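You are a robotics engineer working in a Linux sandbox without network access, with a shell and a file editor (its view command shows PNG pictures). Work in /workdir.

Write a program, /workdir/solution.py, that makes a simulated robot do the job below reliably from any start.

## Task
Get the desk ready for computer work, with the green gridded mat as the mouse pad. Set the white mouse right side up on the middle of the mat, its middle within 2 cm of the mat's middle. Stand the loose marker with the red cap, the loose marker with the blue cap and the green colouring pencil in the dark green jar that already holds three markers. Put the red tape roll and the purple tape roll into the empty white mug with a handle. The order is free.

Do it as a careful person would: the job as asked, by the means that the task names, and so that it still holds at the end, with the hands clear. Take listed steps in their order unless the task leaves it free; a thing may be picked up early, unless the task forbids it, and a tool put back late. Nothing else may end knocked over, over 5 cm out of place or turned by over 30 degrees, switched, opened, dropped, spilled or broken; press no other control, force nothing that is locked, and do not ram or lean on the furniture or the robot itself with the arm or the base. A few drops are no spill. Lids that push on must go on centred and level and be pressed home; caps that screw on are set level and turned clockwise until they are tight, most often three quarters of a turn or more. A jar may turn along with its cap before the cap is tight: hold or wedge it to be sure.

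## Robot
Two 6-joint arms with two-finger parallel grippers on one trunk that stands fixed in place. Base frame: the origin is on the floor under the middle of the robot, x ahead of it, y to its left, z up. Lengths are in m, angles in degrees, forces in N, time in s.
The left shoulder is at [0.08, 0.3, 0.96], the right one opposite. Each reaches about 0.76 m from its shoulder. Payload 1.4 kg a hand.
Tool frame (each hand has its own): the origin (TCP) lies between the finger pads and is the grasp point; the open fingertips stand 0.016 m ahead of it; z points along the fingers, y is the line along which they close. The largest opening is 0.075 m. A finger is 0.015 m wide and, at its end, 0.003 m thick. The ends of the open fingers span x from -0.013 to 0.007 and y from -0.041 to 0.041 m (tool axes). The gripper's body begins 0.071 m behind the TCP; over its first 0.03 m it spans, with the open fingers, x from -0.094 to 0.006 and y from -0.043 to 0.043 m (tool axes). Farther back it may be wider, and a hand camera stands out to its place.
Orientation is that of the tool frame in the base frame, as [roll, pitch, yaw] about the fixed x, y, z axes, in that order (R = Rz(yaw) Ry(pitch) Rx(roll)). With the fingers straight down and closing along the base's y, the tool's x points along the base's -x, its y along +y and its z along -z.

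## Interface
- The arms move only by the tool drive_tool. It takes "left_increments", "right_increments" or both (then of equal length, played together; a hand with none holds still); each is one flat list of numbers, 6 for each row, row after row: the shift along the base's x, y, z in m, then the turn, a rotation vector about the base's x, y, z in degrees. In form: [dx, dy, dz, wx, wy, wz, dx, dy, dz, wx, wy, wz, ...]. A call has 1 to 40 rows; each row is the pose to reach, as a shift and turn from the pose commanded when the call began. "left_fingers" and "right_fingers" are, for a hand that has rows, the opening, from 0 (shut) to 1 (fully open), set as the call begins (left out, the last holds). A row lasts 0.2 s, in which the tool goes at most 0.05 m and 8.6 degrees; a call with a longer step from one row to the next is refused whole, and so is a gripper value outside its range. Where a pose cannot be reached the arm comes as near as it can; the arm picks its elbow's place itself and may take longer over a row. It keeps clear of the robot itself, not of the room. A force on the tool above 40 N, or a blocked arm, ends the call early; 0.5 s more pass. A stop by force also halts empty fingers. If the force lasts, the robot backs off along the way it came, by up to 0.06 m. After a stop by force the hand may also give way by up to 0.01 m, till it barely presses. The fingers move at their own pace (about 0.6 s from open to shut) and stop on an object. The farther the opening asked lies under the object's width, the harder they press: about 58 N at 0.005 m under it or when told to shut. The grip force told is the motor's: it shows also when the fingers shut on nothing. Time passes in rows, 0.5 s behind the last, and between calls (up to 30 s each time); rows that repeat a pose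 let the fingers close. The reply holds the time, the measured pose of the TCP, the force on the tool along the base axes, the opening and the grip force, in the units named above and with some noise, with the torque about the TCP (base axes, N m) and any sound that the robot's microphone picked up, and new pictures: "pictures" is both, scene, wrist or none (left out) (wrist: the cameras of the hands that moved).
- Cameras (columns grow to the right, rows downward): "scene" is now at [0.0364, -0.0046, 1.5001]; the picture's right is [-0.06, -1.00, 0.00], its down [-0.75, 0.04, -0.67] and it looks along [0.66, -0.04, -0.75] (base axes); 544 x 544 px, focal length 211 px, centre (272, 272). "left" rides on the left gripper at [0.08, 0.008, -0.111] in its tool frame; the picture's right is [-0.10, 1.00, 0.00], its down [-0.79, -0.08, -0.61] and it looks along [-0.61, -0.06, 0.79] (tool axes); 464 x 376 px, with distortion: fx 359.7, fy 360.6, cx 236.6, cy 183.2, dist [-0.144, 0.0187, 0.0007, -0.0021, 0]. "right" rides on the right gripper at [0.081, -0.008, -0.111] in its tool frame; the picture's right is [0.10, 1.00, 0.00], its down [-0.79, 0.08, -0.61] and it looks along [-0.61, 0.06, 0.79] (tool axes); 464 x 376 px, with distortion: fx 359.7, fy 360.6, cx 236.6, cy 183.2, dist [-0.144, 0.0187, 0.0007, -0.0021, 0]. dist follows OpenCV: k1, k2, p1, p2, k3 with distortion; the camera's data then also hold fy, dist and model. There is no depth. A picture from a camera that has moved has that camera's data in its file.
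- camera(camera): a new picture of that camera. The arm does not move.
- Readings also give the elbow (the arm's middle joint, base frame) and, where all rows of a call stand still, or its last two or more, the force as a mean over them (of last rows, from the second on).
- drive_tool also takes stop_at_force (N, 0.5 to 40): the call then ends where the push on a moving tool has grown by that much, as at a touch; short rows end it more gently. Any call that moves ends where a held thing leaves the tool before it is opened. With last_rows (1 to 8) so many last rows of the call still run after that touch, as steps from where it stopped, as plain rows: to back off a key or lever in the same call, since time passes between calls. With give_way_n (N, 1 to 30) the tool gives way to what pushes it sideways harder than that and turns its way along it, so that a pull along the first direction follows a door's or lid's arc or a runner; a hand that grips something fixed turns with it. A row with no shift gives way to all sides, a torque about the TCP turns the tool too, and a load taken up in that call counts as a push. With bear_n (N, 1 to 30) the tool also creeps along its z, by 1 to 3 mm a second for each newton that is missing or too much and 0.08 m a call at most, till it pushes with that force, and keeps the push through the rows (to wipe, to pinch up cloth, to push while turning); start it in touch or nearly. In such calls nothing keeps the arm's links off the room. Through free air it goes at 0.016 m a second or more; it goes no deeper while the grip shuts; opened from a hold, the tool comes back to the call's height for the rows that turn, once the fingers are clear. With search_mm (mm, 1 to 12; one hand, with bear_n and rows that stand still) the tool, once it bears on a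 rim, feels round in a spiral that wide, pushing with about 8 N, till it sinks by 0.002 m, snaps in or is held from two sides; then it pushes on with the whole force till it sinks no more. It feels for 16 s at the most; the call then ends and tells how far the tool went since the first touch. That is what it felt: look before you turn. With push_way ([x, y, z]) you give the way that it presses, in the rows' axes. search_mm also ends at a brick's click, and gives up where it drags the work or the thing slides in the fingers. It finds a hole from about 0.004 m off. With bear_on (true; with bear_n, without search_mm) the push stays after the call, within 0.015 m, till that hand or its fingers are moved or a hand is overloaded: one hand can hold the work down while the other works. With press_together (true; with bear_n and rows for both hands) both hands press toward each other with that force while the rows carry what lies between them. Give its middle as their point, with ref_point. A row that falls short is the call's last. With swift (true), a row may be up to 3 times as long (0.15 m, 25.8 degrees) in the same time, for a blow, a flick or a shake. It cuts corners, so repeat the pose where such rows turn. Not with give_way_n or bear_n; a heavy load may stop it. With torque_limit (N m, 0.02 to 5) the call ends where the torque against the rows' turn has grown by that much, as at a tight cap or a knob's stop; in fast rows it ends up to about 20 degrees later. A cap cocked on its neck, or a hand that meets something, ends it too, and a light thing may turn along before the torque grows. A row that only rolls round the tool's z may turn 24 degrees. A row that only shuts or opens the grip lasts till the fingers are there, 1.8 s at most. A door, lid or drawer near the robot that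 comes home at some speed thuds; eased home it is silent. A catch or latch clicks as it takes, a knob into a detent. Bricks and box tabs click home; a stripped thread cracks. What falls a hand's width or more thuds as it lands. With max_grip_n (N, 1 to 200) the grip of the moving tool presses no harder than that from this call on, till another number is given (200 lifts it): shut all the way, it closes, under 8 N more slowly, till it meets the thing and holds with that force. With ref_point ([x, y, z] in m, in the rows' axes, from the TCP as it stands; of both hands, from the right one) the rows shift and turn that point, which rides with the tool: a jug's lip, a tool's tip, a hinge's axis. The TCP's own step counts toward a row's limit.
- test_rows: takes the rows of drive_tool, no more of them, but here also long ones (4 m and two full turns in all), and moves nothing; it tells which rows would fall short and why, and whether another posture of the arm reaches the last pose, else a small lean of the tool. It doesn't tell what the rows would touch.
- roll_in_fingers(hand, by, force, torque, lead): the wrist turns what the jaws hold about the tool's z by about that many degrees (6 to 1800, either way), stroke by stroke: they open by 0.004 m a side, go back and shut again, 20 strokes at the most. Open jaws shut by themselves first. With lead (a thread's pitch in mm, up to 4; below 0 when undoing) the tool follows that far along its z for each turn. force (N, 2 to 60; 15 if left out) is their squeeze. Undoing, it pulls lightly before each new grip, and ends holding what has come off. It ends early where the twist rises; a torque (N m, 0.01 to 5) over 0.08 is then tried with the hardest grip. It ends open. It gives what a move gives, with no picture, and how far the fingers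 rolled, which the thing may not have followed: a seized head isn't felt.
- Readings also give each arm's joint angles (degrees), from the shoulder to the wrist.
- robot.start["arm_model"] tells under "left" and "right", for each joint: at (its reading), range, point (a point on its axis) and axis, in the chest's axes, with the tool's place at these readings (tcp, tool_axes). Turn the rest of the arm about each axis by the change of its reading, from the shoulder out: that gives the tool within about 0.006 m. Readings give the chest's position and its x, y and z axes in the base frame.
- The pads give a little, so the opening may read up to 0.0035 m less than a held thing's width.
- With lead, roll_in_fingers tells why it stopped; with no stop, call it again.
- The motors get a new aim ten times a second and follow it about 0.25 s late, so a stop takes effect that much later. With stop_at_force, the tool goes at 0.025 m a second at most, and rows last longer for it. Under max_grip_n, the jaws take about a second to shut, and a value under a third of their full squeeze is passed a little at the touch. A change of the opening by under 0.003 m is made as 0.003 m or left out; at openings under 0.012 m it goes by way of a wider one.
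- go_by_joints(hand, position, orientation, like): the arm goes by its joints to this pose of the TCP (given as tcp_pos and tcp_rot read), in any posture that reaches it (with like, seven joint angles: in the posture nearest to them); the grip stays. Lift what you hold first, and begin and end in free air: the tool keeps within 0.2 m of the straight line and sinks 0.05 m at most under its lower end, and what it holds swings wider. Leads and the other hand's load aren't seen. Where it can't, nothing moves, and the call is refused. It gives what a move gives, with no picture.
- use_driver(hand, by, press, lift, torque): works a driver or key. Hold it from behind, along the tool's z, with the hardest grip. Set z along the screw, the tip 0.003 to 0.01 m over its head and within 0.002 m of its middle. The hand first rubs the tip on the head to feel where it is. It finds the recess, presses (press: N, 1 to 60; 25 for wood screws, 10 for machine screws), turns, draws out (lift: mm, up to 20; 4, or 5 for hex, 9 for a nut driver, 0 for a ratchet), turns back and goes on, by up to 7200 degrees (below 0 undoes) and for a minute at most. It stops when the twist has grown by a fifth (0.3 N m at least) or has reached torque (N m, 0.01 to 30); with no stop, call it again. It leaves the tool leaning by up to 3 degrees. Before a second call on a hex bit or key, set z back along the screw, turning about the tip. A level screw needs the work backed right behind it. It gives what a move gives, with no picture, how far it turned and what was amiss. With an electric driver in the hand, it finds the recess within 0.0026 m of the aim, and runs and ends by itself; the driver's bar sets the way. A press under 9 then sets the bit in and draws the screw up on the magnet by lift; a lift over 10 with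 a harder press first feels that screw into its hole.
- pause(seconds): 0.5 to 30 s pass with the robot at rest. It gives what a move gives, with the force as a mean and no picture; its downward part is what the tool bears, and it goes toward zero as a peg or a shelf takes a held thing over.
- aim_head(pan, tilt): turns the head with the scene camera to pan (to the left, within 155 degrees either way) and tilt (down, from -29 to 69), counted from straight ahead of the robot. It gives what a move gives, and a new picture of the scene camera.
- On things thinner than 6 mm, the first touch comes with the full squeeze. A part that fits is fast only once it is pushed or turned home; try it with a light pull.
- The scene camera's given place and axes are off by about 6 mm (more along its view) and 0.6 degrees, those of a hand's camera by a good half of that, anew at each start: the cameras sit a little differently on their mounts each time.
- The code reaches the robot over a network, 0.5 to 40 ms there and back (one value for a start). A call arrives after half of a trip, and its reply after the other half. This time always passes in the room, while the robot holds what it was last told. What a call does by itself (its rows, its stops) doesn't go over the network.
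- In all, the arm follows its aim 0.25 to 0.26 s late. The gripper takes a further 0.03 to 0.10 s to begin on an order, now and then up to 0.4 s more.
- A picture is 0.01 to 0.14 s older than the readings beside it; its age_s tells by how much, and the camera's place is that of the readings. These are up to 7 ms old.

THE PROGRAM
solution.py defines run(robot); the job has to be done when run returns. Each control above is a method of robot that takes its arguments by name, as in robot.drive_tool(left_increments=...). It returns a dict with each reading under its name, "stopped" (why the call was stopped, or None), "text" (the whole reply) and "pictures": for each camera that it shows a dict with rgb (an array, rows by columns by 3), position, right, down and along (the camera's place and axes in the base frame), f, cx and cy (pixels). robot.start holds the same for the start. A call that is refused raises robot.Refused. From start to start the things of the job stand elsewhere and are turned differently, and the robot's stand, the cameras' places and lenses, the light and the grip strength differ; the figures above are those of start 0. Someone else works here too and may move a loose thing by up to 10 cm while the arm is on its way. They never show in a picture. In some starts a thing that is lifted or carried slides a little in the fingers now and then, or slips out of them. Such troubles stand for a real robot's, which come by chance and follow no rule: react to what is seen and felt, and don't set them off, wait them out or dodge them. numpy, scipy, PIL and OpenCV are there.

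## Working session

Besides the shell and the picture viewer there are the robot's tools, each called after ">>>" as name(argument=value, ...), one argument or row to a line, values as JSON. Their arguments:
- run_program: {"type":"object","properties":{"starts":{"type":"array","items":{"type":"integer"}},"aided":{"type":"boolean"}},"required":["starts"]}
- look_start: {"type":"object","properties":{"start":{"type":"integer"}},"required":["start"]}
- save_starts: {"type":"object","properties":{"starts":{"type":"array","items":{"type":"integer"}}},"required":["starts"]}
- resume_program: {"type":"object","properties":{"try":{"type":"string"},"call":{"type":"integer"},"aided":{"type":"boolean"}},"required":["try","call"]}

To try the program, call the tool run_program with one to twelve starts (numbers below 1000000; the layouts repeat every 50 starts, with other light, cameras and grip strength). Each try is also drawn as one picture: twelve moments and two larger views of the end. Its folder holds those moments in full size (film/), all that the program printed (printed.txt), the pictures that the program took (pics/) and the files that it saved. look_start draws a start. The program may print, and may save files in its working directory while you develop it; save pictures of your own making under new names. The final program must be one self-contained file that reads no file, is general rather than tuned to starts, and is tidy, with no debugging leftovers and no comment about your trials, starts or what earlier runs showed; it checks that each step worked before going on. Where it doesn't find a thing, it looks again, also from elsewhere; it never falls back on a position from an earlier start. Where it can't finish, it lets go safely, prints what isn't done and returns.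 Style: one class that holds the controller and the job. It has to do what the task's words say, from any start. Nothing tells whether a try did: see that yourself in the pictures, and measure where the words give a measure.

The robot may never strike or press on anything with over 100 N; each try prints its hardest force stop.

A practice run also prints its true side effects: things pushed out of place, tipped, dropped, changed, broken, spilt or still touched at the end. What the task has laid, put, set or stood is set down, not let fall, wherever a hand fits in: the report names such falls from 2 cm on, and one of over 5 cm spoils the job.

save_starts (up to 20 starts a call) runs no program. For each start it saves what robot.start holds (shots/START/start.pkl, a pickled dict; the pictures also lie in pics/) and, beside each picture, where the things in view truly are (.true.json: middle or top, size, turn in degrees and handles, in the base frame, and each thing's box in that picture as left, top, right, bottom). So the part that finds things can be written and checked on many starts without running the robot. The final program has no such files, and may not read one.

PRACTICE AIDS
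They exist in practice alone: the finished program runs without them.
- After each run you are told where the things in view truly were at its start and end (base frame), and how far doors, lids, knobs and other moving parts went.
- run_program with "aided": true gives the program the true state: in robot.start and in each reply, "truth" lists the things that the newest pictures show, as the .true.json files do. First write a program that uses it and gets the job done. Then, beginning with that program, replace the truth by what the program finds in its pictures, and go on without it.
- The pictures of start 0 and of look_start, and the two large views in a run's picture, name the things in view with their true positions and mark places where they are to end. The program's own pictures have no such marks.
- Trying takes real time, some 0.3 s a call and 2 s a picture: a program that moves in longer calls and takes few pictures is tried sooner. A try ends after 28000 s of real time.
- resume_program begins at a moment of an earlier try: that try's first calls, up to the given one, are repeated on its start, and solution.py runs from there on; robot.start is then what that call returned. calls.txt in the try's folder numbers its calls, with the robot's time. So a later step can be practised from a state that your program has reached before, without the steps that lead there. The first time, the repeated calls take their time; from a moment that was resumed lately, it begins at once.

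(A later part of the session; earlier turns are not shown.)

```bash
cd /workdir && ls && wc -l src/*.py && cat src/a_geometry.py
```

```text
D.pkl
__pycache__
an2.py
an3.py
an4.py
an5.py
an6.py
an7.py
an8.py
an9.py
build.sh
dev.py
e1.py
e2.py
harness.py
kin.py
mont.py
pics
reach.py
runs
shots
solution.py
src
start0
tab.py
tab2.py
v
vis.py
x1.py
  232 src/a_geometry.py
  177 src/b_calibration.py
  101 src/c_space.py
  176 src/m_job_motion.py
  686 total
"""Get the desk ready: tape rolls into the mug, pens into the jar, mouse onto the mat.

The gridded mat doubles as a calibration target: the head camera and both arms are
measured against it first, so that all later poses are true poses in the base frame.
"""
from types import SimpleNamespace as Record

import cv2
import numpy as np
from scipy import ndimage
from scipy.optimize import least_squares
from scipy.spatial.transform import Rotation

DESK = 0.75
MAT_TOP = DESK + 0.002
MAT_HALF = np.array([0.13, 0.095])
GRID = 0.02

UP = np.array([0.0, 0.0, 1.0])
MOVING_JOINTS = [0, 1, 3, 4, 5, 6]
FULL_OPENING = 0.075
# A finger from tip to root: tool z, tool x of its flared edge, thickness.
FINGER_PROFILE = np.array([[16, -5, 3], [2, -16, 5], [-9, -26, 7.5], [-16, -32, 9.5], [-31, -45, 16],
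                           [-40, -60, 20], [-50, -92, 25]]) / 1000
FINGER_BACK = 0.007
# Friction lets a joint rest this far behind its command, going down and going up in angle.
JOINT_DRAG = np.radians([[-0.2, -0.95, -0.5, -0.45, -0.3, -0.25], [0.2, 0.55, 0.5, 0.3, 0.25, 0.3]])
# Spread of an arm's errors: joint zeros, place and turn of its base, and of its camera.
ERROR_SPREAD = np.r_[np.radians([1, 1, 1, 2.5, 2.5, 2.5]), [0.005] * 3, np.radians([0.7] * 3),
                     [0.004] * 3, np.radians([0.35] * 3)]
# Two edges of an open finger in the tool frame, as the hand camera sees them.
FINGER_EDGES = np.array([
    [[6.2, 40.6, 16.1], [6.9, 42.5, 2.1], [6.1, 45.1, -9.3], [6.8, 46.8, -15.8], [5.9, 56.8, -37.1]],
    [[5.2, 37.9, 16.4], [-4.2, 37.6, 15.1], [-7.1, 37.4, 11.5], [-21.9, 37.8, -4.8], [-29.7, 38.3, -14.1]]]) / 1000


# ---------------------------------------------------------------- geometry

def unit(v):
    v = np.asarray(v, float)
    return v / np.maximum(np.linalg.norm(v, axis=-1, keepdims=True), 1e-12)


def length(v):
    return np.linalg.norm(v, axis=-1)


def turn(vector):
    """Rotation matrices of rotation vectors."""
    vector = np.asarray(vector, float)
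    return Rotation.from_rotvec(vector.reshape(-1, 3).copy()).as_matrix().reshape(vector.shape + (3,))


def turn_vector(matrix):
    return Rotation.from_matrix(matrix).as_rotvec()


def about(axis, angle):
    return turn(np.multiply.outer(angle, np.eye(3)["xyz".index(axis)]))


def apply(matrix, v):
    return np.einsum("...ij,...j->...i", matrix, v)


def level(angle):
    """Horizontal unit vectors with these headings."""
    return np.stack([np.cos(angle), np.sin(angle), np.zeros(np.shape(angle))], -1)


def heading(v):
    return np.arctan2(v[..., 1], v[..., 0])


def at_height(point, z):
    return np.asarray(point, float)[..., :2] @ np.eye(3)[:2] + np.multiply.outer(z, UP)


def combinations(*ranges):
    return np.stack(np.meshgrid(*ranges, indexing="ij"), -1).reshape(-1, len(ranges))


def tool_axes(azimuth, lean=0.0, side=0.0, roll=0.0):
    """Fingers down, then leant ahead and to the left of an azimuth and rolled."""
    return (about("z", azimuth) @ about("y", -np.asarray(lean)) @ about("x", side)
            @ np.diag([-1.0, 1.0, -1.0]) @ about("z", roll))


# ---------------------------------------------------------------- arms

def read_pose(reply, hand):
    axes = Rotation.from_euler("xyz", reply[hand + "_tcp_rot"], degrees=True).as_matrix()
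    return np.array(reply[hand + "_tcp_pos"]), axes


def read_joints(reply, hand):
    return np.radians(reply[hand + "_joint angles"])[MOVING_JOINTS]


def make_arm(start, hand):
    """Link lengths, joint ranges and camera mount of one arm."""
    model = start["arm_model"][hand]
    chest = np.array(start["chest position"])
    at = np.radians(model["at"])[MOVING_JOINTS]
    point = np.array(model["point"])[MOVING_JOINTS] + chest
    axis = unit(np.array(model["axis"])[MOVING_JOINTS])
    wrist = point[5] + axis[5] * ((point[4] - point[5]) @ axis[5])
    upper, fore = point[2] - point[1], point[3] - point[2]
    place, axes = read_pose(start, hand)
    camera = make_view(start["pictures"][hand])
    return Record(
        hand=hand, sign=np.sign(axis[0, 2]), base=at_height(point[0], point[1, 2]),
        links=(length((point[1] - point[0])[:2]), length(upper), length(fore), length(wrist - point[3])),
        crook=at[2] - np.arccos(unit(upper) @ unit(fore)),
        wrist=np.array(model["tool_axes"]) @ (wrist - chest - model["tcp"]),
        limits=np.radians(model["range"])[MOVING_JOINTS],
        eye=axes.T @ (camera.place - place), eye_axes=axes.T @ camera.axes, lens=camera,
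        error=np.zeros(18), command=(place, axes), aim=read_joints(start, hand),
        opening=FULL_OPENING, load=np.zeros((0, 4)))


def forward(arm, q):
    """Tool pose as the motors would read it at these joint angles."""
    q = np.moveaxis(np.asarray(q), -1, 0)
    azimuth, lean, fore = arm.sign * q[0], np.pi - q[1] - q[2] - q[3], q[1] + q[2] - arm.crook
    axes = tool_axes(azimuth, lean, arm.sign * (np.pi / 2 - q[4]), arm.sign * q[5])
    shoulder, upper, lower, hand = arm.links
    out = shoulder + upper * np.sin(q[1]) + lower * np.sin(fore) + hand * np.sin(lean)
    rise = upper * np.cos(q[1]) + lower * np.cos(fore) - hand * np.cos(lean)
    return arm.base + at_height(level(azimuth) * out[..., None], rise) - axes @ arm.wrist, axes


def inverse(arm, place, axes):
    """Joint angles that read as this tool pose; NaN where it is too far."""
    wrist = place + axes @ arm.wrist - arm.base
    azimuth = heading(wrist)
    local = about("z", -azimuth) @ axes
    lean = np.arctan2(local[..., 0, 2], -local[..., 2, 2])
    side = np.arcsin(np.clip(local[..., 1, 2], -1, 1))
    rest = about("x", -side) @ about("y", lean) @ local
    roll = np.arctan2(rest[..., 1, 0], -rest[..., 0, 0])
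    shoulder, upper, lower, hand = arm.links
    out = length(wrist[..., :2]) - shoulder - hand * np.sin(lean)
    rise = wrist[..., 2] + hand * np.cos(lean)
    cosine = (out ** 2 + rise ** 2 - upper ** 2 - lower ** 2) / (2 * upper * lower)
    bend = np.arccos(np.where(np.abs(cosine) <= 1, cosine, np.nan))
    lift = np.arctan2(out, rise) - np.arctan2(lower * np.sin(bend), upper + lower * cosine)
    elbow = bend + arm.crook
    return np.stack([arm.sign * azimuth, lift, elbow, np.pi - lean - lift - elbow,
                     np.pi / 2 - arm.sign * side, arm.sign * roll], -1)


def true_pose(arm, q, error=None):
    """Where the tool truly is at these joint readings."""
    error = arm.error if error is None else error
    place, axes = forward(arm, q + error[:6])
    tilt = turn(error[9:12])
    return arm.base + error[6:9] + apply(tilt, place - arm.base), tilt @ axes


def joints_for(arm, place, axes):
    """Joint readings at which the tool truly has this pose."""
    back = turn(-arm.error[9:12])
    place = arm.base + apply(back, place - arm.base - arm.error[6:9])
    return inverse(arm, place, back @ axes) - arm.error[:6]


def eye_pose(arm, q, error=None):
    """Where the hand camera truly is at these joint readings."""
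    error = arm.error if error is None else error
    place, axes = true_pose(arm, q, error)
    return place + axes @ (arm.eye + error[12:15]), axes @ turn(error[15:]) @ arm.eye_axes


def joint_room(arm, q):
    """Least angle left to a joint's end or to the stretched elbow; negative if out of reach."""
    room = np.minimum(q - arm.limits[:, 0], arm.limits[:, 1] - q).min(-1)
    return np.nan_to_num(np.minimum(room, q[..., 2] - arm.crook - np.radians(10)), nan=-1.0)


# ---------------------------------------------------------------- cameras

def make_view(picture):
    u, _, vt = np.linalg.svd(np.array([picture["right"], picture["down"], picture["along"]]).T)
    return Record(rgb=np.asarray(picture["rgb"], np.float32), place=np.array(picture["position"], float),
                  axes=u @ vt, focus=np.array([picture["f"], picture.get("fy", picture["f"])]),
                  centre=np.array([picture["cx"], picture["cy"]]) - 0.5,
                  dist=np.array(picture.get("dist", np.zeros(5)), float))


def changed(record, **fields):
    return Record(**{**vars(record), **fields})


def project(view, points):
    """Pixels (column, row) of points."""
    local = (points - view.place) @ view.axes
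    depth = np.maximum(local[..., 2], 1e-3)
    x, y = local[..., 0] / depth, local[..., 1] / depth
    k1, k2, p1, p2, k3 = view.dist
    r2 = np.minimum(x * x + y * y, 2.0)
    gain = 1 + r2 * (k1 + r2 * (k2 + r2 * k3)) + 2 * np.clip(p1 * y + p2 * x, -0.1, 0.1)
    return np.stack([x * gain + p2 * r2, y * gain + p1 * r2], -1) * view.focus + view.centre


def sight(view, pixels):
    """Lines of sight through pixels, in the camera's own axes."""
    flat = ((np.asarray(pixels, float) - view.centre) / view.focus).reshape(-1, 1, 2)
    flat = cv2.undistortPoints(flat, np.eye(3), view.dist).reshape(-1, 2)
    return np.c_[flat, np.ones(len(flat))]


def on_plane(view, pixels, z):
    rays = sight(view, pixels) @ view.axes.T
    return view.place + rays * (z - view.place[2]) / np.minimum(rays[:, 2:], -1e-6)


def sample(image, pixels, outside=np.nan):
    """Interpolated values of a picture of one or more channels."""
    if image.ndim == 3:
        return np.stack([sample(image[..., k], pixels, outside) for k in range(image.shape[2])], -1)
    return ndimage.map_coordinates(image, [pixels[..., 1], pixels[..., 0]], np.float32, order=1, cval=outside)


def blur(image, sigma):
    return cv2.GaussianBlur(np.asarray(image, np.float32), (0, 0), sigma)


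def ramp(value, low, high):
    return np.clip((value - low) / (high - low), 0, 1)
```

```bash
cd /workdir && cat src/b_calibration.py src/c_space.py
```

```text
# ---------------------------------------------------------------- calibration

def mat_colour(rgb):
    r, g, b = np.moveaxis(rgb + 4.0, -1, 0)
    return ramp(r / g, 0.8, 0.65) * ramp(b / r, 0.85, 1.05) * ramp(b / g, 1.0, 0.9)


def find_mat(view):
    """Rough middle and turn of the mat in a head picture, or None."""
    cell, reach = 0.005, 0.9
    ticks = np.arange(-reach, reach + cell / 2, cell)
    ground = at_height(combinations(ticks, ticks), MAT_TOP).reshape(len(ticks), len(ticks), 3)
    green = sample(mat_colour(blur(view.rgb, 0.8)), project(view, ground), 0.0)
    rough = ground.reshape(-1, 3)[np.argmax(blur(green, 0.06 / cell))]
    ticks = np.arange(-0.26, 0.26, cell)
    patch = at_height(combinations(ticks, ticks), 0.0).reshape(len(ticks), len(ticks), 3)
    size = np.round(2 * MAT_HALF / cell).astype(int)
    best = (0.0, None)
    for yaw in np.radians(np.arange(0, 180, 2)):
        points = rough + patch @ about("z", yaw).T
        cover = ndimage.uniform_filter(sample(green, (points[..., 1::-1] + reach) / cell, 0.0), size)
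        if cover.max() > best[0]:
            best = (cover.max(), np.r_[points.reshape(-1, 3)[np.argmax(cover), :2], yaw])
    return best[1] if best[0] > 0.6 else None


def mat_border(view, mat):
    """Pixels on the mat's border, with the outward normal (mat axes) of the side of each."""
    normals = np.repeat([[1, 0], [-1, 0], [0, 1], [0, -1]], 40, 0)
    local = (normals + np.tile(np.linspace(-0.92, 0.92, 40), 4)[:, None] * normals[:, ::-1]) * MAT_HALF
    offsets = np.linspace(-0.02, 0.02, 41)

    def pixels(points):
        return project(view, at_height(mat, MAT_TOP) + at_height(points, 0.0) @ about("z", mat[2]).T)

    rgb = sample(view.rgb, pixels(local[:, None] + offsets[:, None] * normals[:, None]), 0.0)
    green = mat_colour(rgb)
    slope = np.maximum(ndimage.gaussian_filter1d(rgb[..., 0], 2.0, order=1), 0) ** 4 + 1e-9
    clean = (green[:, :8].mean(1) > 0.7) & (green[:, -8:].mean(1) < 0.1) & (slope.max(1) > 5 ** 4)
    shift = slope @ offsets / slope.sum(1)
    return pixels(local + shift[:, None] * normals)[clean], normals[clean]


def corrected_head(view, error):
    return changed(view, place=view.place + view.axes @ error[:3], axes=view.axes @ turn(error[3:6]))


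def fit_mat(views, mat, spread=1.0):
    """Mat (x, y, yaw) and mounting error of the head camera that best explain the views."""
    prior = np.r_[np.r_[0.005, 0.005, 0.01, np.radians([0.5] * 3)] * spread, 0.0007]
    x = np.r_[mat, np.zeros(7)]

    def misfit(x, borders):
        parts = [x[3:]]
        for view, (pixels, normals) in borders:
            points = on_plane(corrected_head(view, x[3:] * prior), pixels, MAT_TOP)
            local = ((points - at_height(x, 0.0)) @ about("z", x[2]))[:, :2]
            gap = ((local * normals).sum(1) - np.abs(normals) @ MAT_HALF - x[9] * prior[6]) / 0.0015
            parts.append(gap / (1 + gap ** 2) ** 0.35)
        return np.concatenate(parts)

    for _ in range(3):
        borders = [(view, mat_border(corrected_head(view, x[3:] * prior), x[:3])) for view in views]
        borders = [border for border in borders if len(border[1][0])]
        x = least_squares(misfit, x, args=(borders,), x_scale="jac").x
    return x[:3], (x[3:] * prior)[:6]


def grid_lines(view):
    """Lines of sight to points on the mat's grid lines, and the normal of each line's plane."""
    green = (mat_colour(blur(view.rgb, 1.5)) > 0.3).astype(np.uint8)
    green = cv2.erode(cv2.morphologyEx(green, cv2.MORPH_CLOSE, np.ones((5, 5))), np.ones((7, 7))) > 0
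    grey = np.log(view.rgb.mean(2) + 10)
    gx, gy, xx, yy, xy = (ndimage.gaussian_filter(grey, 1.3, order=order)
                          for order in ((0, 1), (1, 0), (0, 2), (2, 0), (1, 1)))
    spread = np.hypot((xx - yy) / 2, xy)
    across, along = (xx + yy) / 2 - spread, (xx + yy) / 2 + spread
    normal = level(0.5 * np.arctan2(-2 * xy, yy - xx))[..., :2]
    shift = -(gx * normal[..., 0] + gy * normal[..., 1]) / np.minimum(across, -1e-9)
    ridge = green & (across < -0.012) & (np.abs(along) < -0.3 * across) & (np.abs(shift) < 0.5)
    if ridge.sum() < 300:
        return None
    pixels = np.argwhere(ridge)[:, ::-1] + normal[ridge] * shift[ridge][:, None]
    rays = sight(view, pixels)
    return rays, unit(np.cross(rays, sight(view, pixels + normal[ridge][:, ::-1] * [1, -1])))


def pose_from_grid(view, mat):
    """True place and axes of a hand camera that sees the mat's grid, or None."""
    lines = grid_lines(view)
    if lines is None:
        return None
    rays, planes = lines
    middle, mat_axes = at_height(mat, MAT_TOP), about("z", mat[2])

    # The two directions of the lines give the turn.
    axes = mat_axes.T @ view.axes
    for scale in (0.15, 0.1, 0.07, 0.05, 0.04, 0.04):
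        normals = planes @ axes.T
        runs = np.argmin(np.abs(normals[:, :2]), 1)
        skew = normals[np.arange(len(runs)), runs]
        slope = np.cross(normals, np.eye(3)[runs])
        weighted = slope / (1 + (skew[:, None] / scale) ** 2) ** 2
        axes = turn(-np.linalg.solve(weighted.T @ slope + 0.01 * np.eye(3), weighted.T @ skew)) @ axes
    rays, across = rays[np.abs(skew) < 0.08], 1 - runs[np.abs(skew) < 0.08]

    def phases(place, axes):
        down = rays @ axes.T
        hits = place[:2] - down[:, :2] * place[2] / down[:, 2:] - [0, GRID / 2]
        return np.exp(2j * np.pi * hits[np.arange(len(hits)), across] / GRID)

    def misfit(x):
        return np.angle(phases(x[:3], turn(x[3:]) @ axes))

    # Their spacing gives the height, their phase the place within one square.
    pivot = np.array([0.0, 0.0, 0.14])
    place = mat_axes.T @ (view.place + view.axes @ pivot - middle) - axes @ pivot
    rises = np.arange(-0.025, 0.025, 0.002)
    sums = np.array([phases(place + rise * UP, axes) @ np.eye(2)[across] for rise in rises])
    best = np.argmax(np.abs(sums).sum(1))
    x = np.r_[place + np.r_[-np.angle(sums[best]) * GRID / (2 * np.pi), rises[best]], 0, 0, 0]
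    for scale in (0.5, 0.1):
        x = least_squares(misfit, x, loss="cauchy", f_scale=scale).x
    if np.mean(np.abs(misfit(x)) < 0.2) < 0.65:
        return None

    # The mat's outline tells which square.
    pixels = combinations(np.arange(2, view.rgb.shape[1], 4), np.arange(2, view.rgb.shape[0], 4))
    rgb = sample(blur(view.rgb, 1.5), pixels)
    vote = np.where(mat_colour(rgb) > 0.3, 1.0, -1.0 * (rgb.max(1) > 110))
    hits = on_plane(changed(view, place=x[:3], axes=turn(x[3:]) @ axes), pixels, 0.0)[:, :2]
    squares = max(combinations(range(-2, 3), range(-2, 3)),
                  key=lambda n: vote @ (np.abs(hits + n * GRID) < MAT_HALF).all(1) - 3 * n @ n)
    return middle + mat_axes @ (x[:3] + at_height(squares * GRID, 0.0)), mat_axes @ turn(x[3:]) @ axes


def finger_outline():
    """Points on the edges of the open fingers, and the edges' direction there."""
    share = np.linspace(0.08, 0.92, 6)[:, None, None]
    edges = [edge * [1, side, 1] for edge in FINGER_EDGES for side in (1, -1)]
    points = [(edge[:-1] + share * np.diff(edge, axis=0)).reshape(-1, 3) for edge in edges]
    ways = [np.tile(unit(np.diff(edge, axis=0)), (len(share), 1)) for edge in edges]
    return np.concatenate(points), np.concatenate(ways)


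def eye_shift(arm, rgb):
    """How far the hand camera sits from its given place, going by the open fingers' outline."""
    points, ways = finger_outline()
    view = changed(arm.lens, place=arm.eye, axes=arm.eye_axes)
    normals = unit(project(view, points + 0.001 * ways) - project(view, points))[:, ::-1] * [1, -1]
    green = np.log(rgb[..., 1] + 30)
    shift = np.zeros(3)
    for step, sigma in ((0.0016, 3.0), (0.0005, 1.5), (0.00015, 1.0)):
        slope = np.dstack([ndimage.gaussian_filter(green, sigma, order=order) for order in ((0, 1), (1, 0))])
        trials = shift + combinations(*[np.arange(-7, 8) * step] * 3)
        across = (sample(slope, project(view, points - trials[:, None]), 0.0) * normals).sum(-1)
        shift = trials[np.argmax(np.sqrt(np.abs(across)).sum(1))]
    return shift


def fit_arm(arm, sightings, shift=None):
    """Errors of an arm from (joint readings, true camera place, true camera axes) triples."""
    q, places, axes = (np.array(column) for column in zip(*sightings))

    def misfit(x):
        error = x * ERROR_SPREAD
        place, turned = eye_pose(arm, q, error)
        twist = turn_vector(turned @ axes.transpose(0, 2, 1))
        gap = np.c_[(place - places + (turned - axes) @ [0, 0, 0.2]) / 0.0006, twist / 0.002].ravel()
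        parts = [gap / (1 + (gap / 2.5) ** 2) ** 0.35, x]
        if shift is not None:
            parts.append((turn(-error[15:]) @ (arm.eye + error[12:15]) - arm.eye - shift) / 0.0004)
        return np.concatenate(parts)

    return least_squares(misfit, arm.error / ERROR_SPREAD).x * ERROR_SPREAD


# ---------------------------------------------------------------- free space

def post(place, radius, height):
    """An upright cylinder on the desk."""
    return block(place, 0.0, (0.0, 0.0), height, radius)


def block(place, yaw, half, height, radius=0.0):
    """An upright box on the desk, its corners rounded by radius."""
    return Record(place=at_height(place, 0.0), axes=about("z", yaw), half=np.array(half), radius=radius,
                  top=DESK + height)


def distance_to(solid, points):
    if hasattr(solid, "spheres"):
        return np.min([length(points - ball[:3]) - ball[3] for ball in solid.spheres], 0)
    beyond = np.abs((points - solid.place) @ solid.axes[:, :2]) - solid.half
    aside = length(np.maximum(beyond, 0)) + np.minimum(beyond.max(-1), 0) - solid.radius
    above = points[..., 2] - solid.top
    return np.hypot(np.maximum(aside, 0), np.maximum(above, 0)) + np.minimum(np.maximum(aside, above), 0)


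def finger_points(opening, levels):
    """Points on the four long edges of both fingers, in the tool frame."""
    flare, thickness = (np.interp(-levels, -FINGER_PROFILE[:, 0], FINGER_PROFILE[:, k]) for k in (1, 2))
    return np.concatenate([np.c_[x + 0 * levels, side * (opening / 2 + y * thickness), levels]
                           for x, y in ((FINGER_BACK, 0), (FINGER_BACK, 1), (flare, 0), (flare, 0.8))
                           for side in (1, -1)])


def arm_spheres(arm, q, opening, fine=True):
    """Centres and radii of spheres that cover the hand and the forearm; fine adds fingers and load."""
    wide = max(0.026, opening / 2 + 0.012)
    balls = [[x, y, -0.069, 0.021] for x in (-0.079, -0.044, -0.007) for y in (-wide, wide)]
    balls += [[-0.044, 0, z, 0.036] for z in (-0.09, -0.13, -0.17)]
    balls += [[0.087, arm.eye[1], -0.12, 0.018], [0.055, arm.eye[1], -0.12, 0.011], [0.025, 0, -0.12, 0.012]]
    if fine:
        fingers = finger_points(opening, FINGER_PROFILE[[0, 2, 4, 6], 0])
        balls = np.r_[balls, np.c_[fingers, np.repeat([[0.0, 0.002, 0.003, 0.004]], 8, 0).ravel()], arm.load]
    else:
        balls = np.r_[balls, [[-0.01, y * opening / 2, z, 0.025] for y in (-1, 1) for z in (0.0, -0.035)]]
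    place, axes = true_pose(arm, q)
    centres = place[..., None, :] + balls[:, :3] @ np.swapaxes(axes, -1, -2)
    wrist = place + axes @ arm.wrist
    out, lean = level(arm.sign * q[..., 0]), np.pi - q[..., 1:4].sum(-1, keepdims=True)
    knuckle = wrist - arm.links[3] * (out * np.sin(lean) - UP * np.cos(lean))
    motor = wrist + 0.06 * (out * np.cos(lean) + UP * np.sin(lean))
    elbow = arm.base + out * (arm.links[0] + arm.links[1] * np.sin(q[..., 1:2])) + UP * arm.links[1] * np.cos(q[..., 1:2])
    links = np.stack([motor] + [knuckle + share * (elbow - knuckle) for share in (0, 0.33, 0.67, 1)], -2)
    return np.concatenate([centres, links], -2), np.r_[balls[:, 3], 0.045, 0.052, 0.045, 0.045, 0.06]


def clearance(arm, q, solids, opening=None, desk_slack=0.0):
    """Least gap between the arm with its load and the solids or the desk; -1 out of reach."""
    reachable = joint_room(arm, q) > 0
    centres, radii = arm_spheres(arm, q[reachable], arm.opening if opening is None else opening)
    gaps = centres[..., 2] - DESK + desk_slack * (radii < 0.008)
    for solid in solids:
        gaps = np.minimum(gaps, distance_to(solid, centres))
    result = np.full(reachable.shape, -1.0)
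    result[reachable] = (gaps - radii).min(-1)
    return result


def straight(arm, start, start_axes, goal, goal_axes, step):
    """Joint waypoints along a straight line of the tool."""
    swing = turn_vector(goal_axes @ start_axes.T)
    count = int(np.ceil(max(length(goal - start), 0.25 * length(swing), 1e-6) / step))
    share = np.arange(1, count + 1)[:, None] / count
    return joints_for(arm, start + share * (goal - start), turn(share * swing) @ start_axes)


def find_path(arm, start, goal, solids, margin=0.015):
    """Short joint waypoints to the goal that keep a margin, or None."""
    inside = np.clip(start, arm.limits[:, 0] + 1e-3, arm.limits[:, 1] - 1e-3)
    inside[2] = max(inside[2], arm.crook + np.radians(10.1))
    ends = np.array([inside, goal])
    end_places, end_gaps = true_pose(arm, ends)[0], clearance(arm, ends, solids)

    def free(routes):
        q = np.concatenate([np.linspace(routes[:, k], routes[:, k + 1], 14, axis=1)
                            for k in range(routes.shape[1] - 1)], 1)
        away = length(true_pose(arm, q)[0][:, :, None] - end_places)
        needed = np.minimum((end_gaps - 0.003 + 0.1 * away).min(-1), margin)
        return (clearance(arm, q, solids) >= needed).all(1)

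    if free(np.linspace(*ends, 3)[None])[0]:
        return [goal]
    random = np.random.default_rng(0)
    for spread in (0.05, 0.1, 0.2, 0.3, 0.45, 0.6):
        shares = np.sort(random.uniform(-0.1, 1.1, (150, 2, 1)), 1)
        vias = inside + shares * (goal - inside) + spread * random.normal(size=(150, 2, 6))
        vias[..., 1] -= spread * random.uniform(0, 1, (150, 1))
        routes = np.concatenate([np.broadcast_to(inside, (150, 1, 6)), vias, np.broadcast_to(goal, (150, 1, 6))], 1)
        routes = routes[(joint_room(arm, vias) > 0.03).all(1)]
        routes = routes[free(routes)] if len(routes) else routes
        if len(routes):
            return list(routes[np.argmin(length(np.diff(routes, axis=1) * [2, 3, 2, 1, 1, 0.5]).sum(1)), 1:])
    return None
```

```bash
cd /workdir && cat src/m_job_motion.py harness.py build.sh x1.py dev.py
```

```text
# ---------------------------------------------------------------- the job

class DeskJob:
    def __init__(self, robot):
        self.robot = robot
        self.reply = robot.start
        self.arms = [make_arm(robot.start, hand) for hand in ("left", "right")]
        self.head_error = np.zeros(6)
        self.bearing = np.radians(robot.start["head pan, tilt"][0])
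        self.mat = None

    # ---- readings

    def call(self, control, **arguments):
        self.reply = {**self.reply, **getattr(self.robot, control)(**arguments)}
        return self.reply

    def joints(self, arm):
        return read_joints(self.reply, arm.hand)

    def pose(self, arm):
        return true_pose(arm, self.joints(arm))

    def width(self, arm):
        return self.reply[arm.hand + "_grip_width"]

    def head_view(self, pan, tilt):
        reply = self.call("aim_head", pan=float(np.clip(np.degrees(pan), -150, 150)), tilt=float(np.degrees(tilt)))
        return corrected_head(make_view(reply["pictures"]["scene"]), self.head_error)

    def hand_view(self, arm):
        self.drive(arm, [arm.aim], pictures="wrist")
        view = make_view(self.reply["pictures"][arm.hand])
        place, axes = eye_pose(arm, self.joints(arm))
        return changed(view, place=place, axes=axes)

    # ---- motion

    def drive(self, arm, path, opening=None, **options):
        """Play joint waypoints, one a row. False if the robot ended the move early."""
        if opening is not None:
            arm.opening = opening
            options[arm.hand + "_fingers"] = float(opening / FULL_OPENING)
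        for first in range(0, len(path), 40):
            part = np.array(path[first:first + 40])
            places, axes = forward(arm, part)
            rows = np.c_[places - arm.command[0], np.degrees(turn_vector(axes @ arm.command[1].T))]
            reply = self.robot.drive_tool(**{arm.hand + "_increments": rows.ravel().tolist()}, **options)
            self.reply = {**self.reply, **reply}
            if reply["stopped"] or "out of reach" in reply["text"]:
                arm.command, arm.aim = read_pose(reply, arm.hand), self.joints(arm)
                return False
            arm.command, arm.aim = (places[-1], axes[-1]), part[-1]
        return True

    def rows_to(self, arm, start, goal, step=0.04):
        """Evenly spaced joint waypoints whose tool steps fit into rows."""
        fine = np.linspace(start, goal, 31)
        places, axes = forward(arm, fine)
        shift = length(np.diff(places, axis=0)).max()
        swing = length(turn_vector(axes[1:] @ axes[:-1].transpose(0, 2, 1))).max()
        count = int(np.ceil(30 * max(shift / step, swing / np.radians(190 * step), 1e-6)))
        return list(np.linspace(start, goal, count + 1)[1:])

    def travel(self, arm, waypoints, step=0.04, **options):
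        """Go through joint waypoints, leading each joint by what friction holds it back."""
        path, last, lead = [], self.joints(arm), arm.aim - self.joints(arm)
        for goal in waypoints:
            way = goal - last
            lead = np.clip(lead + 4 * way, *JOINT_DRAG)
            command = np.clip(goal + lead, arm.limits[:, 0] + 0.005, arm.limits[:, 1] - 0.005)
            path += self.rows_to(arm, path[-1] if path else arm.aim, command, step)
            last = goal
        return self.drive(arm, path + path[-1:], **options)

    def settle(self, arm, goal, tolerance=0.0015):
        """Nudge the command until the tool rests at the goal."""
        for _ in range(3):
            if length(true_pose(arm, goal)[0] - self.pose(arm)[0]) < tolerance:
                break
            gap, lead = goal - self.joints(arm), arm.aim - self.joints(arm)
            breakaway = np.where(gap > 0, np.maximum(lead, 0.7 * JOINT_DRAG[1]), np.minimum(lead, 0.7 * JOINT_DRAG[0]))
            command = np.where(np.abs(gap) > np.radians(0.1), goal + breakaway, arm.aim)
            if not self.drive(arm, [command] * 2):
                raise RuntimeError("the arm was stopped")

    def slide(self, arm, place, axes=None, step=0.02, **options):
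        """Move the tool along a straight line; returns the joints at its end."""
        start, start_axes = self.pose(arm)
        path = straight(arm, start, start_axes, place, start_axes if axes is None else axes, step)
        if np.isnan(path).any() or not self.travel(arm, path, 1.5 * step, **options):
            raise RuntimeError("a straight move could not be finished")
        return path[-1]

    def move(self, arm, goal, solids, step=0.04, **options):
        """Go to a posture round the solids and the other arm."""
        path = find_path(arm, self.joints(arm), goal, solids + self.other_arm(arm))
        if path is None or not self.travel(arm, path, step, **options):
            raise RuntimeError("a move could not be finished")

    def other_arm(self, arm):
        other = self.other(arm)
        return [Record(spheres=np.c_[arm_spheres(other, self.joints(other), other.opening, False)])]

    def other(self, arm):
        return self.arms[arm is self.arms[0]]

    def raise_arms(self):
        for arm in self.arms:
            azimuth = arm.sign * self.joints(arm)[0]
            self.travel(arm, [self.folded(arm, azimuth)])

    def folded(self, arm, azimuth):
        """Joints that hold the hand high and close to its shoulder."""
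        return inverse(arm, at_height(arm.base + 0.29 * level(azimuth), DESK + 0.27), tool_axes(azimuth, 0.25))

    def park(self, arm):
        """Swing the arm outward until it no longer hides the desk from the head."""
        outward = -arm.sign
        azimuth = outward * min(np.radians(35) + 1.6 * max(outward * self.bearing, 0), np.radians(135))
        self.travel(arm, [self.folded(arm, azimuth)])

    # ---- calibration

    def calibrate_head(self):
        for offset in np.radians([0, 45, -45, 90, -90]):
            mat = find_mat(self.head_view(self.bearing + offset, np.radians(50)))
            if mat is not None:
                break
        self.bearing = heading(mat)
        for arm in self.arms:
            self.park(arm)
        views = [self.head_view(self.bearing + pan, tilt)
                 for pan, tilt in np.radians([[0, 68], [40, 55], [-40, 55], [-25, 30], [25, 30], [0, 28]])]
        self.mat, self.head_error = fit_mat(views, find_mat(views[0]))

    def calibration_poses(self, arm, count):
        """Poses from which the hand camera sees the mat, chosen to tell the most about the arm."""
        random = np.random.default_rng(0)
        middle = at_height(self.mat, MAT_TOP)
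        lean, side, roll, distance, dx, dy = random.uniform(
            [-0.3, -0.7, -2.0, 0.2, -0.04, -0.04], [1.0, 0.7, 2.0, 0.34, 0.04, 0.04], (6000, 6)).T
        axes = tool_axes(heading(middle - arm.base), lean, side, roll)
        look = axes @ unit([-0.45, 0, 0.89])
        places = middle + np.c_[dx, dy, 0 * dx] - look * distance[:, None] - axes @ arm.eye
        q = inverse(arm, places, axes)
        q = q[(joint_room(arm, q) > 0.08) & (places[:, 2] > DESK + 0.13) & (look[:, 2] < -0.6)
              & (places[:, 2] + (axes @ arm.eye)[:, 2] > DESK + 0.2) & (length((places - middle)[:, :2]) < 0.14)]
        place, axes = eye_pose(arm, q, np.zeros(18))
        slopes = []
        for error in np.diag(ERROR_SPREAD):
            moved, turned = eye_pose(arm, q, error)
            slopes.append(np.c_[(moved - place) / 0.001, turn_vector(turned @ axes.transpose(0, 2, 1)) / 0.003])
        slopes = np.stack(slopes, -1)
        gains = slopes.transpose(0, 2, 1) @ slopes
        known, chosen = np.eye(18), []
        for _ in range(count):
            chosen.append(np.argmax(np.linalg.slogdet(known + gains)[1]))
            known = known + gains[chosen[-1]]
            gains[length(q - q[chosen[-1]]) < 0.3] = 0
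        return sorted(q[chosen], key=lambda joints: joints[5])

    def calibrate_arm(self, arm):
        sightings, pictures = [], []
        for q in self.calibration_poses(arm, 8):
            self.travel(arm, [q])
            view = self.hand_view(arm)
            pictures.append(view.rgb)
            seen = pose_from_grid(view, self.mat)
            if seen is not None:
                sightings.append((self.joints(arm), *seen))
                arm.error = fit_arm(arm, sightings)
        arm.error = fit_arm(arm, sightings, eye_shift(arm, np.mean(pictures, 0)))
        self.park(arm)
        return sightings


import pickle as _pk, traceback as _tb, time as _tm
_LOG=[]; _F=open('dbg.txt','w')
np.set_printoptions(precision=3,suppress=True,linewidth=200)
def dbg(*a): print(f'[{len(_LOG)-1}]',*a,file=_F,flush=True)
class _Rec:
    def __init__(s,r): s._r=r; s.start=r.start; s.Refused=r.Refused; _LOG.append(('start',{},r.start))
    def __getattr__(s,n):
        def f(**k):
            o=getattr(s._r,n)(**k); _LOG.append((n,k,o))
            ex=[l for l in o['text'].split('\n') if not l.startswith(('left_','right_','time_s','chest','head','taken')) and 'joints allow' not in l]
            if ex or o.get('stopped'): dbg('  reply:',o.get('stopped'),ex)
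            return o
        return f
def _save():
    for n,k,r in _LOG:
        for p in (r.get('pictures') or {}).values():
            if 'rgb' in p: p['png']=cv2.imencode('.png',p.pop('rgb'))[1]
    _pk.dump(_LOG,open('log.pkl','wb'))
def tru(name,reply=None):
    for n,k,r in _LOG[::-1]:
        t=[t for t in r.get('truth',[]) if t['name']==name]
        if t: return t
def run(robot):
    try: main(_Rec(robot))
    except Exception: print(_tb.format_exc()[-1500:]); dbg(_tb.format_exc())
    finally: _save()
#!/bin/bash
cd /workdir; if [ -n "$1" ]; then cat src/*.py harness.py "$@" > solution.py; else cat src/*.py > solution.py; fi; python3 -m py_compile solution.py

def main(robot):
    j=DeskJob(robot); j.raise_arms()
    for a in j.arms: j.park(a)
    j.calibrate_head(); dbg('mat',j.mat,tru('craft mat'),j.head_error)
    for a in j.arms:
        sg=j.calibrate_arm(a); dbg(a.hand,len(sg),a.error/ERROR_SPREAD, np.array([eye_pose(a,q)[0]-p for q,p,r in sg]).T*1000)
    _pk.dump((j.arms,j.mat,j.head_error,len(_LOG)),open('state.pkl','wb'))
    l,r=j.arms
    # friction: small steps
    for a,p in((r,[.42,-.12,.86]),(l,[.6,.15,1.0])):
        p=np.array(p); R=tool_axes(heading(p-a.base),.25 if a is r else 1.1,0,1.5 if a is r else 0)
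        j.travel(a,[joints_for(a,p+[0,0,.05],R)])
        for d in ([0,0,0],[0,0,-20],[0,0,-5],[0,0,-2],[0,0,2],[3,0,0],[0,3,0],[-3,0,0],[0,-2,0],[0,0,10],[10,10,0],[0,0,-30],[0,0,30]):
            p=p+np.array(d)/1000; q=joints_for(a,p,R); q0=j.joints(a); j.travel(a,[q],step=.015)
            dbg(d,'err',((j.pose(a)[0]-p)*1000).round(1),'way',np.degrees(q-q0).round(1),'lag',np.degrees(a.aim-j.joints(a)).round(2),j.reply[a.hand+'_wrist_force'])
        j.call('pause',seconds=3); dbg('after pause',((j.pose(a)[0]-p)*1000).round(1))
        j.park(a)
    # shape of the left gripper
    tgt=np.array([.40,.13,1.06]); best=None
    rng=np.random.default_rng(0); Q=rng.uniform(r.limits[:,0]+.1,r.limits[:,1]-.1,(300000,6)); P,R=eye_pose(r,Q); T=true_pose(r,Q)[0]
    look=R@unit([0,-.17,1]); d=tgt-P; c=(1-(unit(d)*look).sum(1))*30+np.abs(length(d)-.36)*5+np.abs(look[:,2])+(T[:,2]<.99)*9+(P[:,2]<1.0)*9+(P[:,0]<.15)*9+(T[:,1]>-.08)*9+(Q[:,1]<-.2)*9+.1*np.abs(Q[:,4]-1.57)
    j.travel(r,[Q[np.argmin(c)]]); dbg(np.degrees(Q[np.argmin(c)]),c.min())
    for op in(.075,.012):
        for roll in np.radians([-110,-70,-30,0,30,70,110]):
            q=joints_for(l,np.array([.43,.13,.99]),tool_axes(-.43,.3,0,0)); q[5]=roll*(1 if op>.05 else -1)
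            j.travel(l,[q],opening=op); j.hand_view(r)
import glob,pickle,json,sys,time
exec(''.join(open(f).read() for f in sorted(glob.glob('/workdir/src/*.py'))))
np.set_printoptions(precision=2,suppress=True,linewidth=200)
def truth(s):
    seen={}
    for c in ('scene','left','right'):
        for t in json.load(open(f'/workdir/shots/{s}/pics/000_{c}.true.json'))['things']: seen[(t['name'],tuple(t['centre']))]=t
    return list(seen.values())
def shot(s): return pickle.load(open(f'/workdir/shots/{s}/start.pkl','rb'))
def log(run): return pickle.load(open(f'/workdir/runs/{run}/log.pkl','rb'))
def sheet(ims,n=3,name='/workdir/v/a.png'):
    ims=[np.clip(i,0,255).astype('u1') for i in ims]; ims=[np.dstack([i]*3) if i.ndim==2 else i for i in ims]
    ims=[i if i.shape==ims[0].shape else cv2.resize(i,ims[0].shape[1::-1]) for i in ims]
    while len(ims)%n: ims.append(ims[0]*0)
    cv2.imwrite(name,np.vstack([np.hstack(ims[i:i+n]) for i in range(0,len(ims),n)])[...,::-1])
def log(run):
    L=pickle.load(open(glob.glob(f'/workdir/runs/{run}/log.pkl')[0],'rb'))
    for n,k,r in L:
        for p in (r.get('pictures') or {}).values():
            if 'png' in p: p['rgb']=cv2.imdecode(p.pop('png'),1)
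    return L
```

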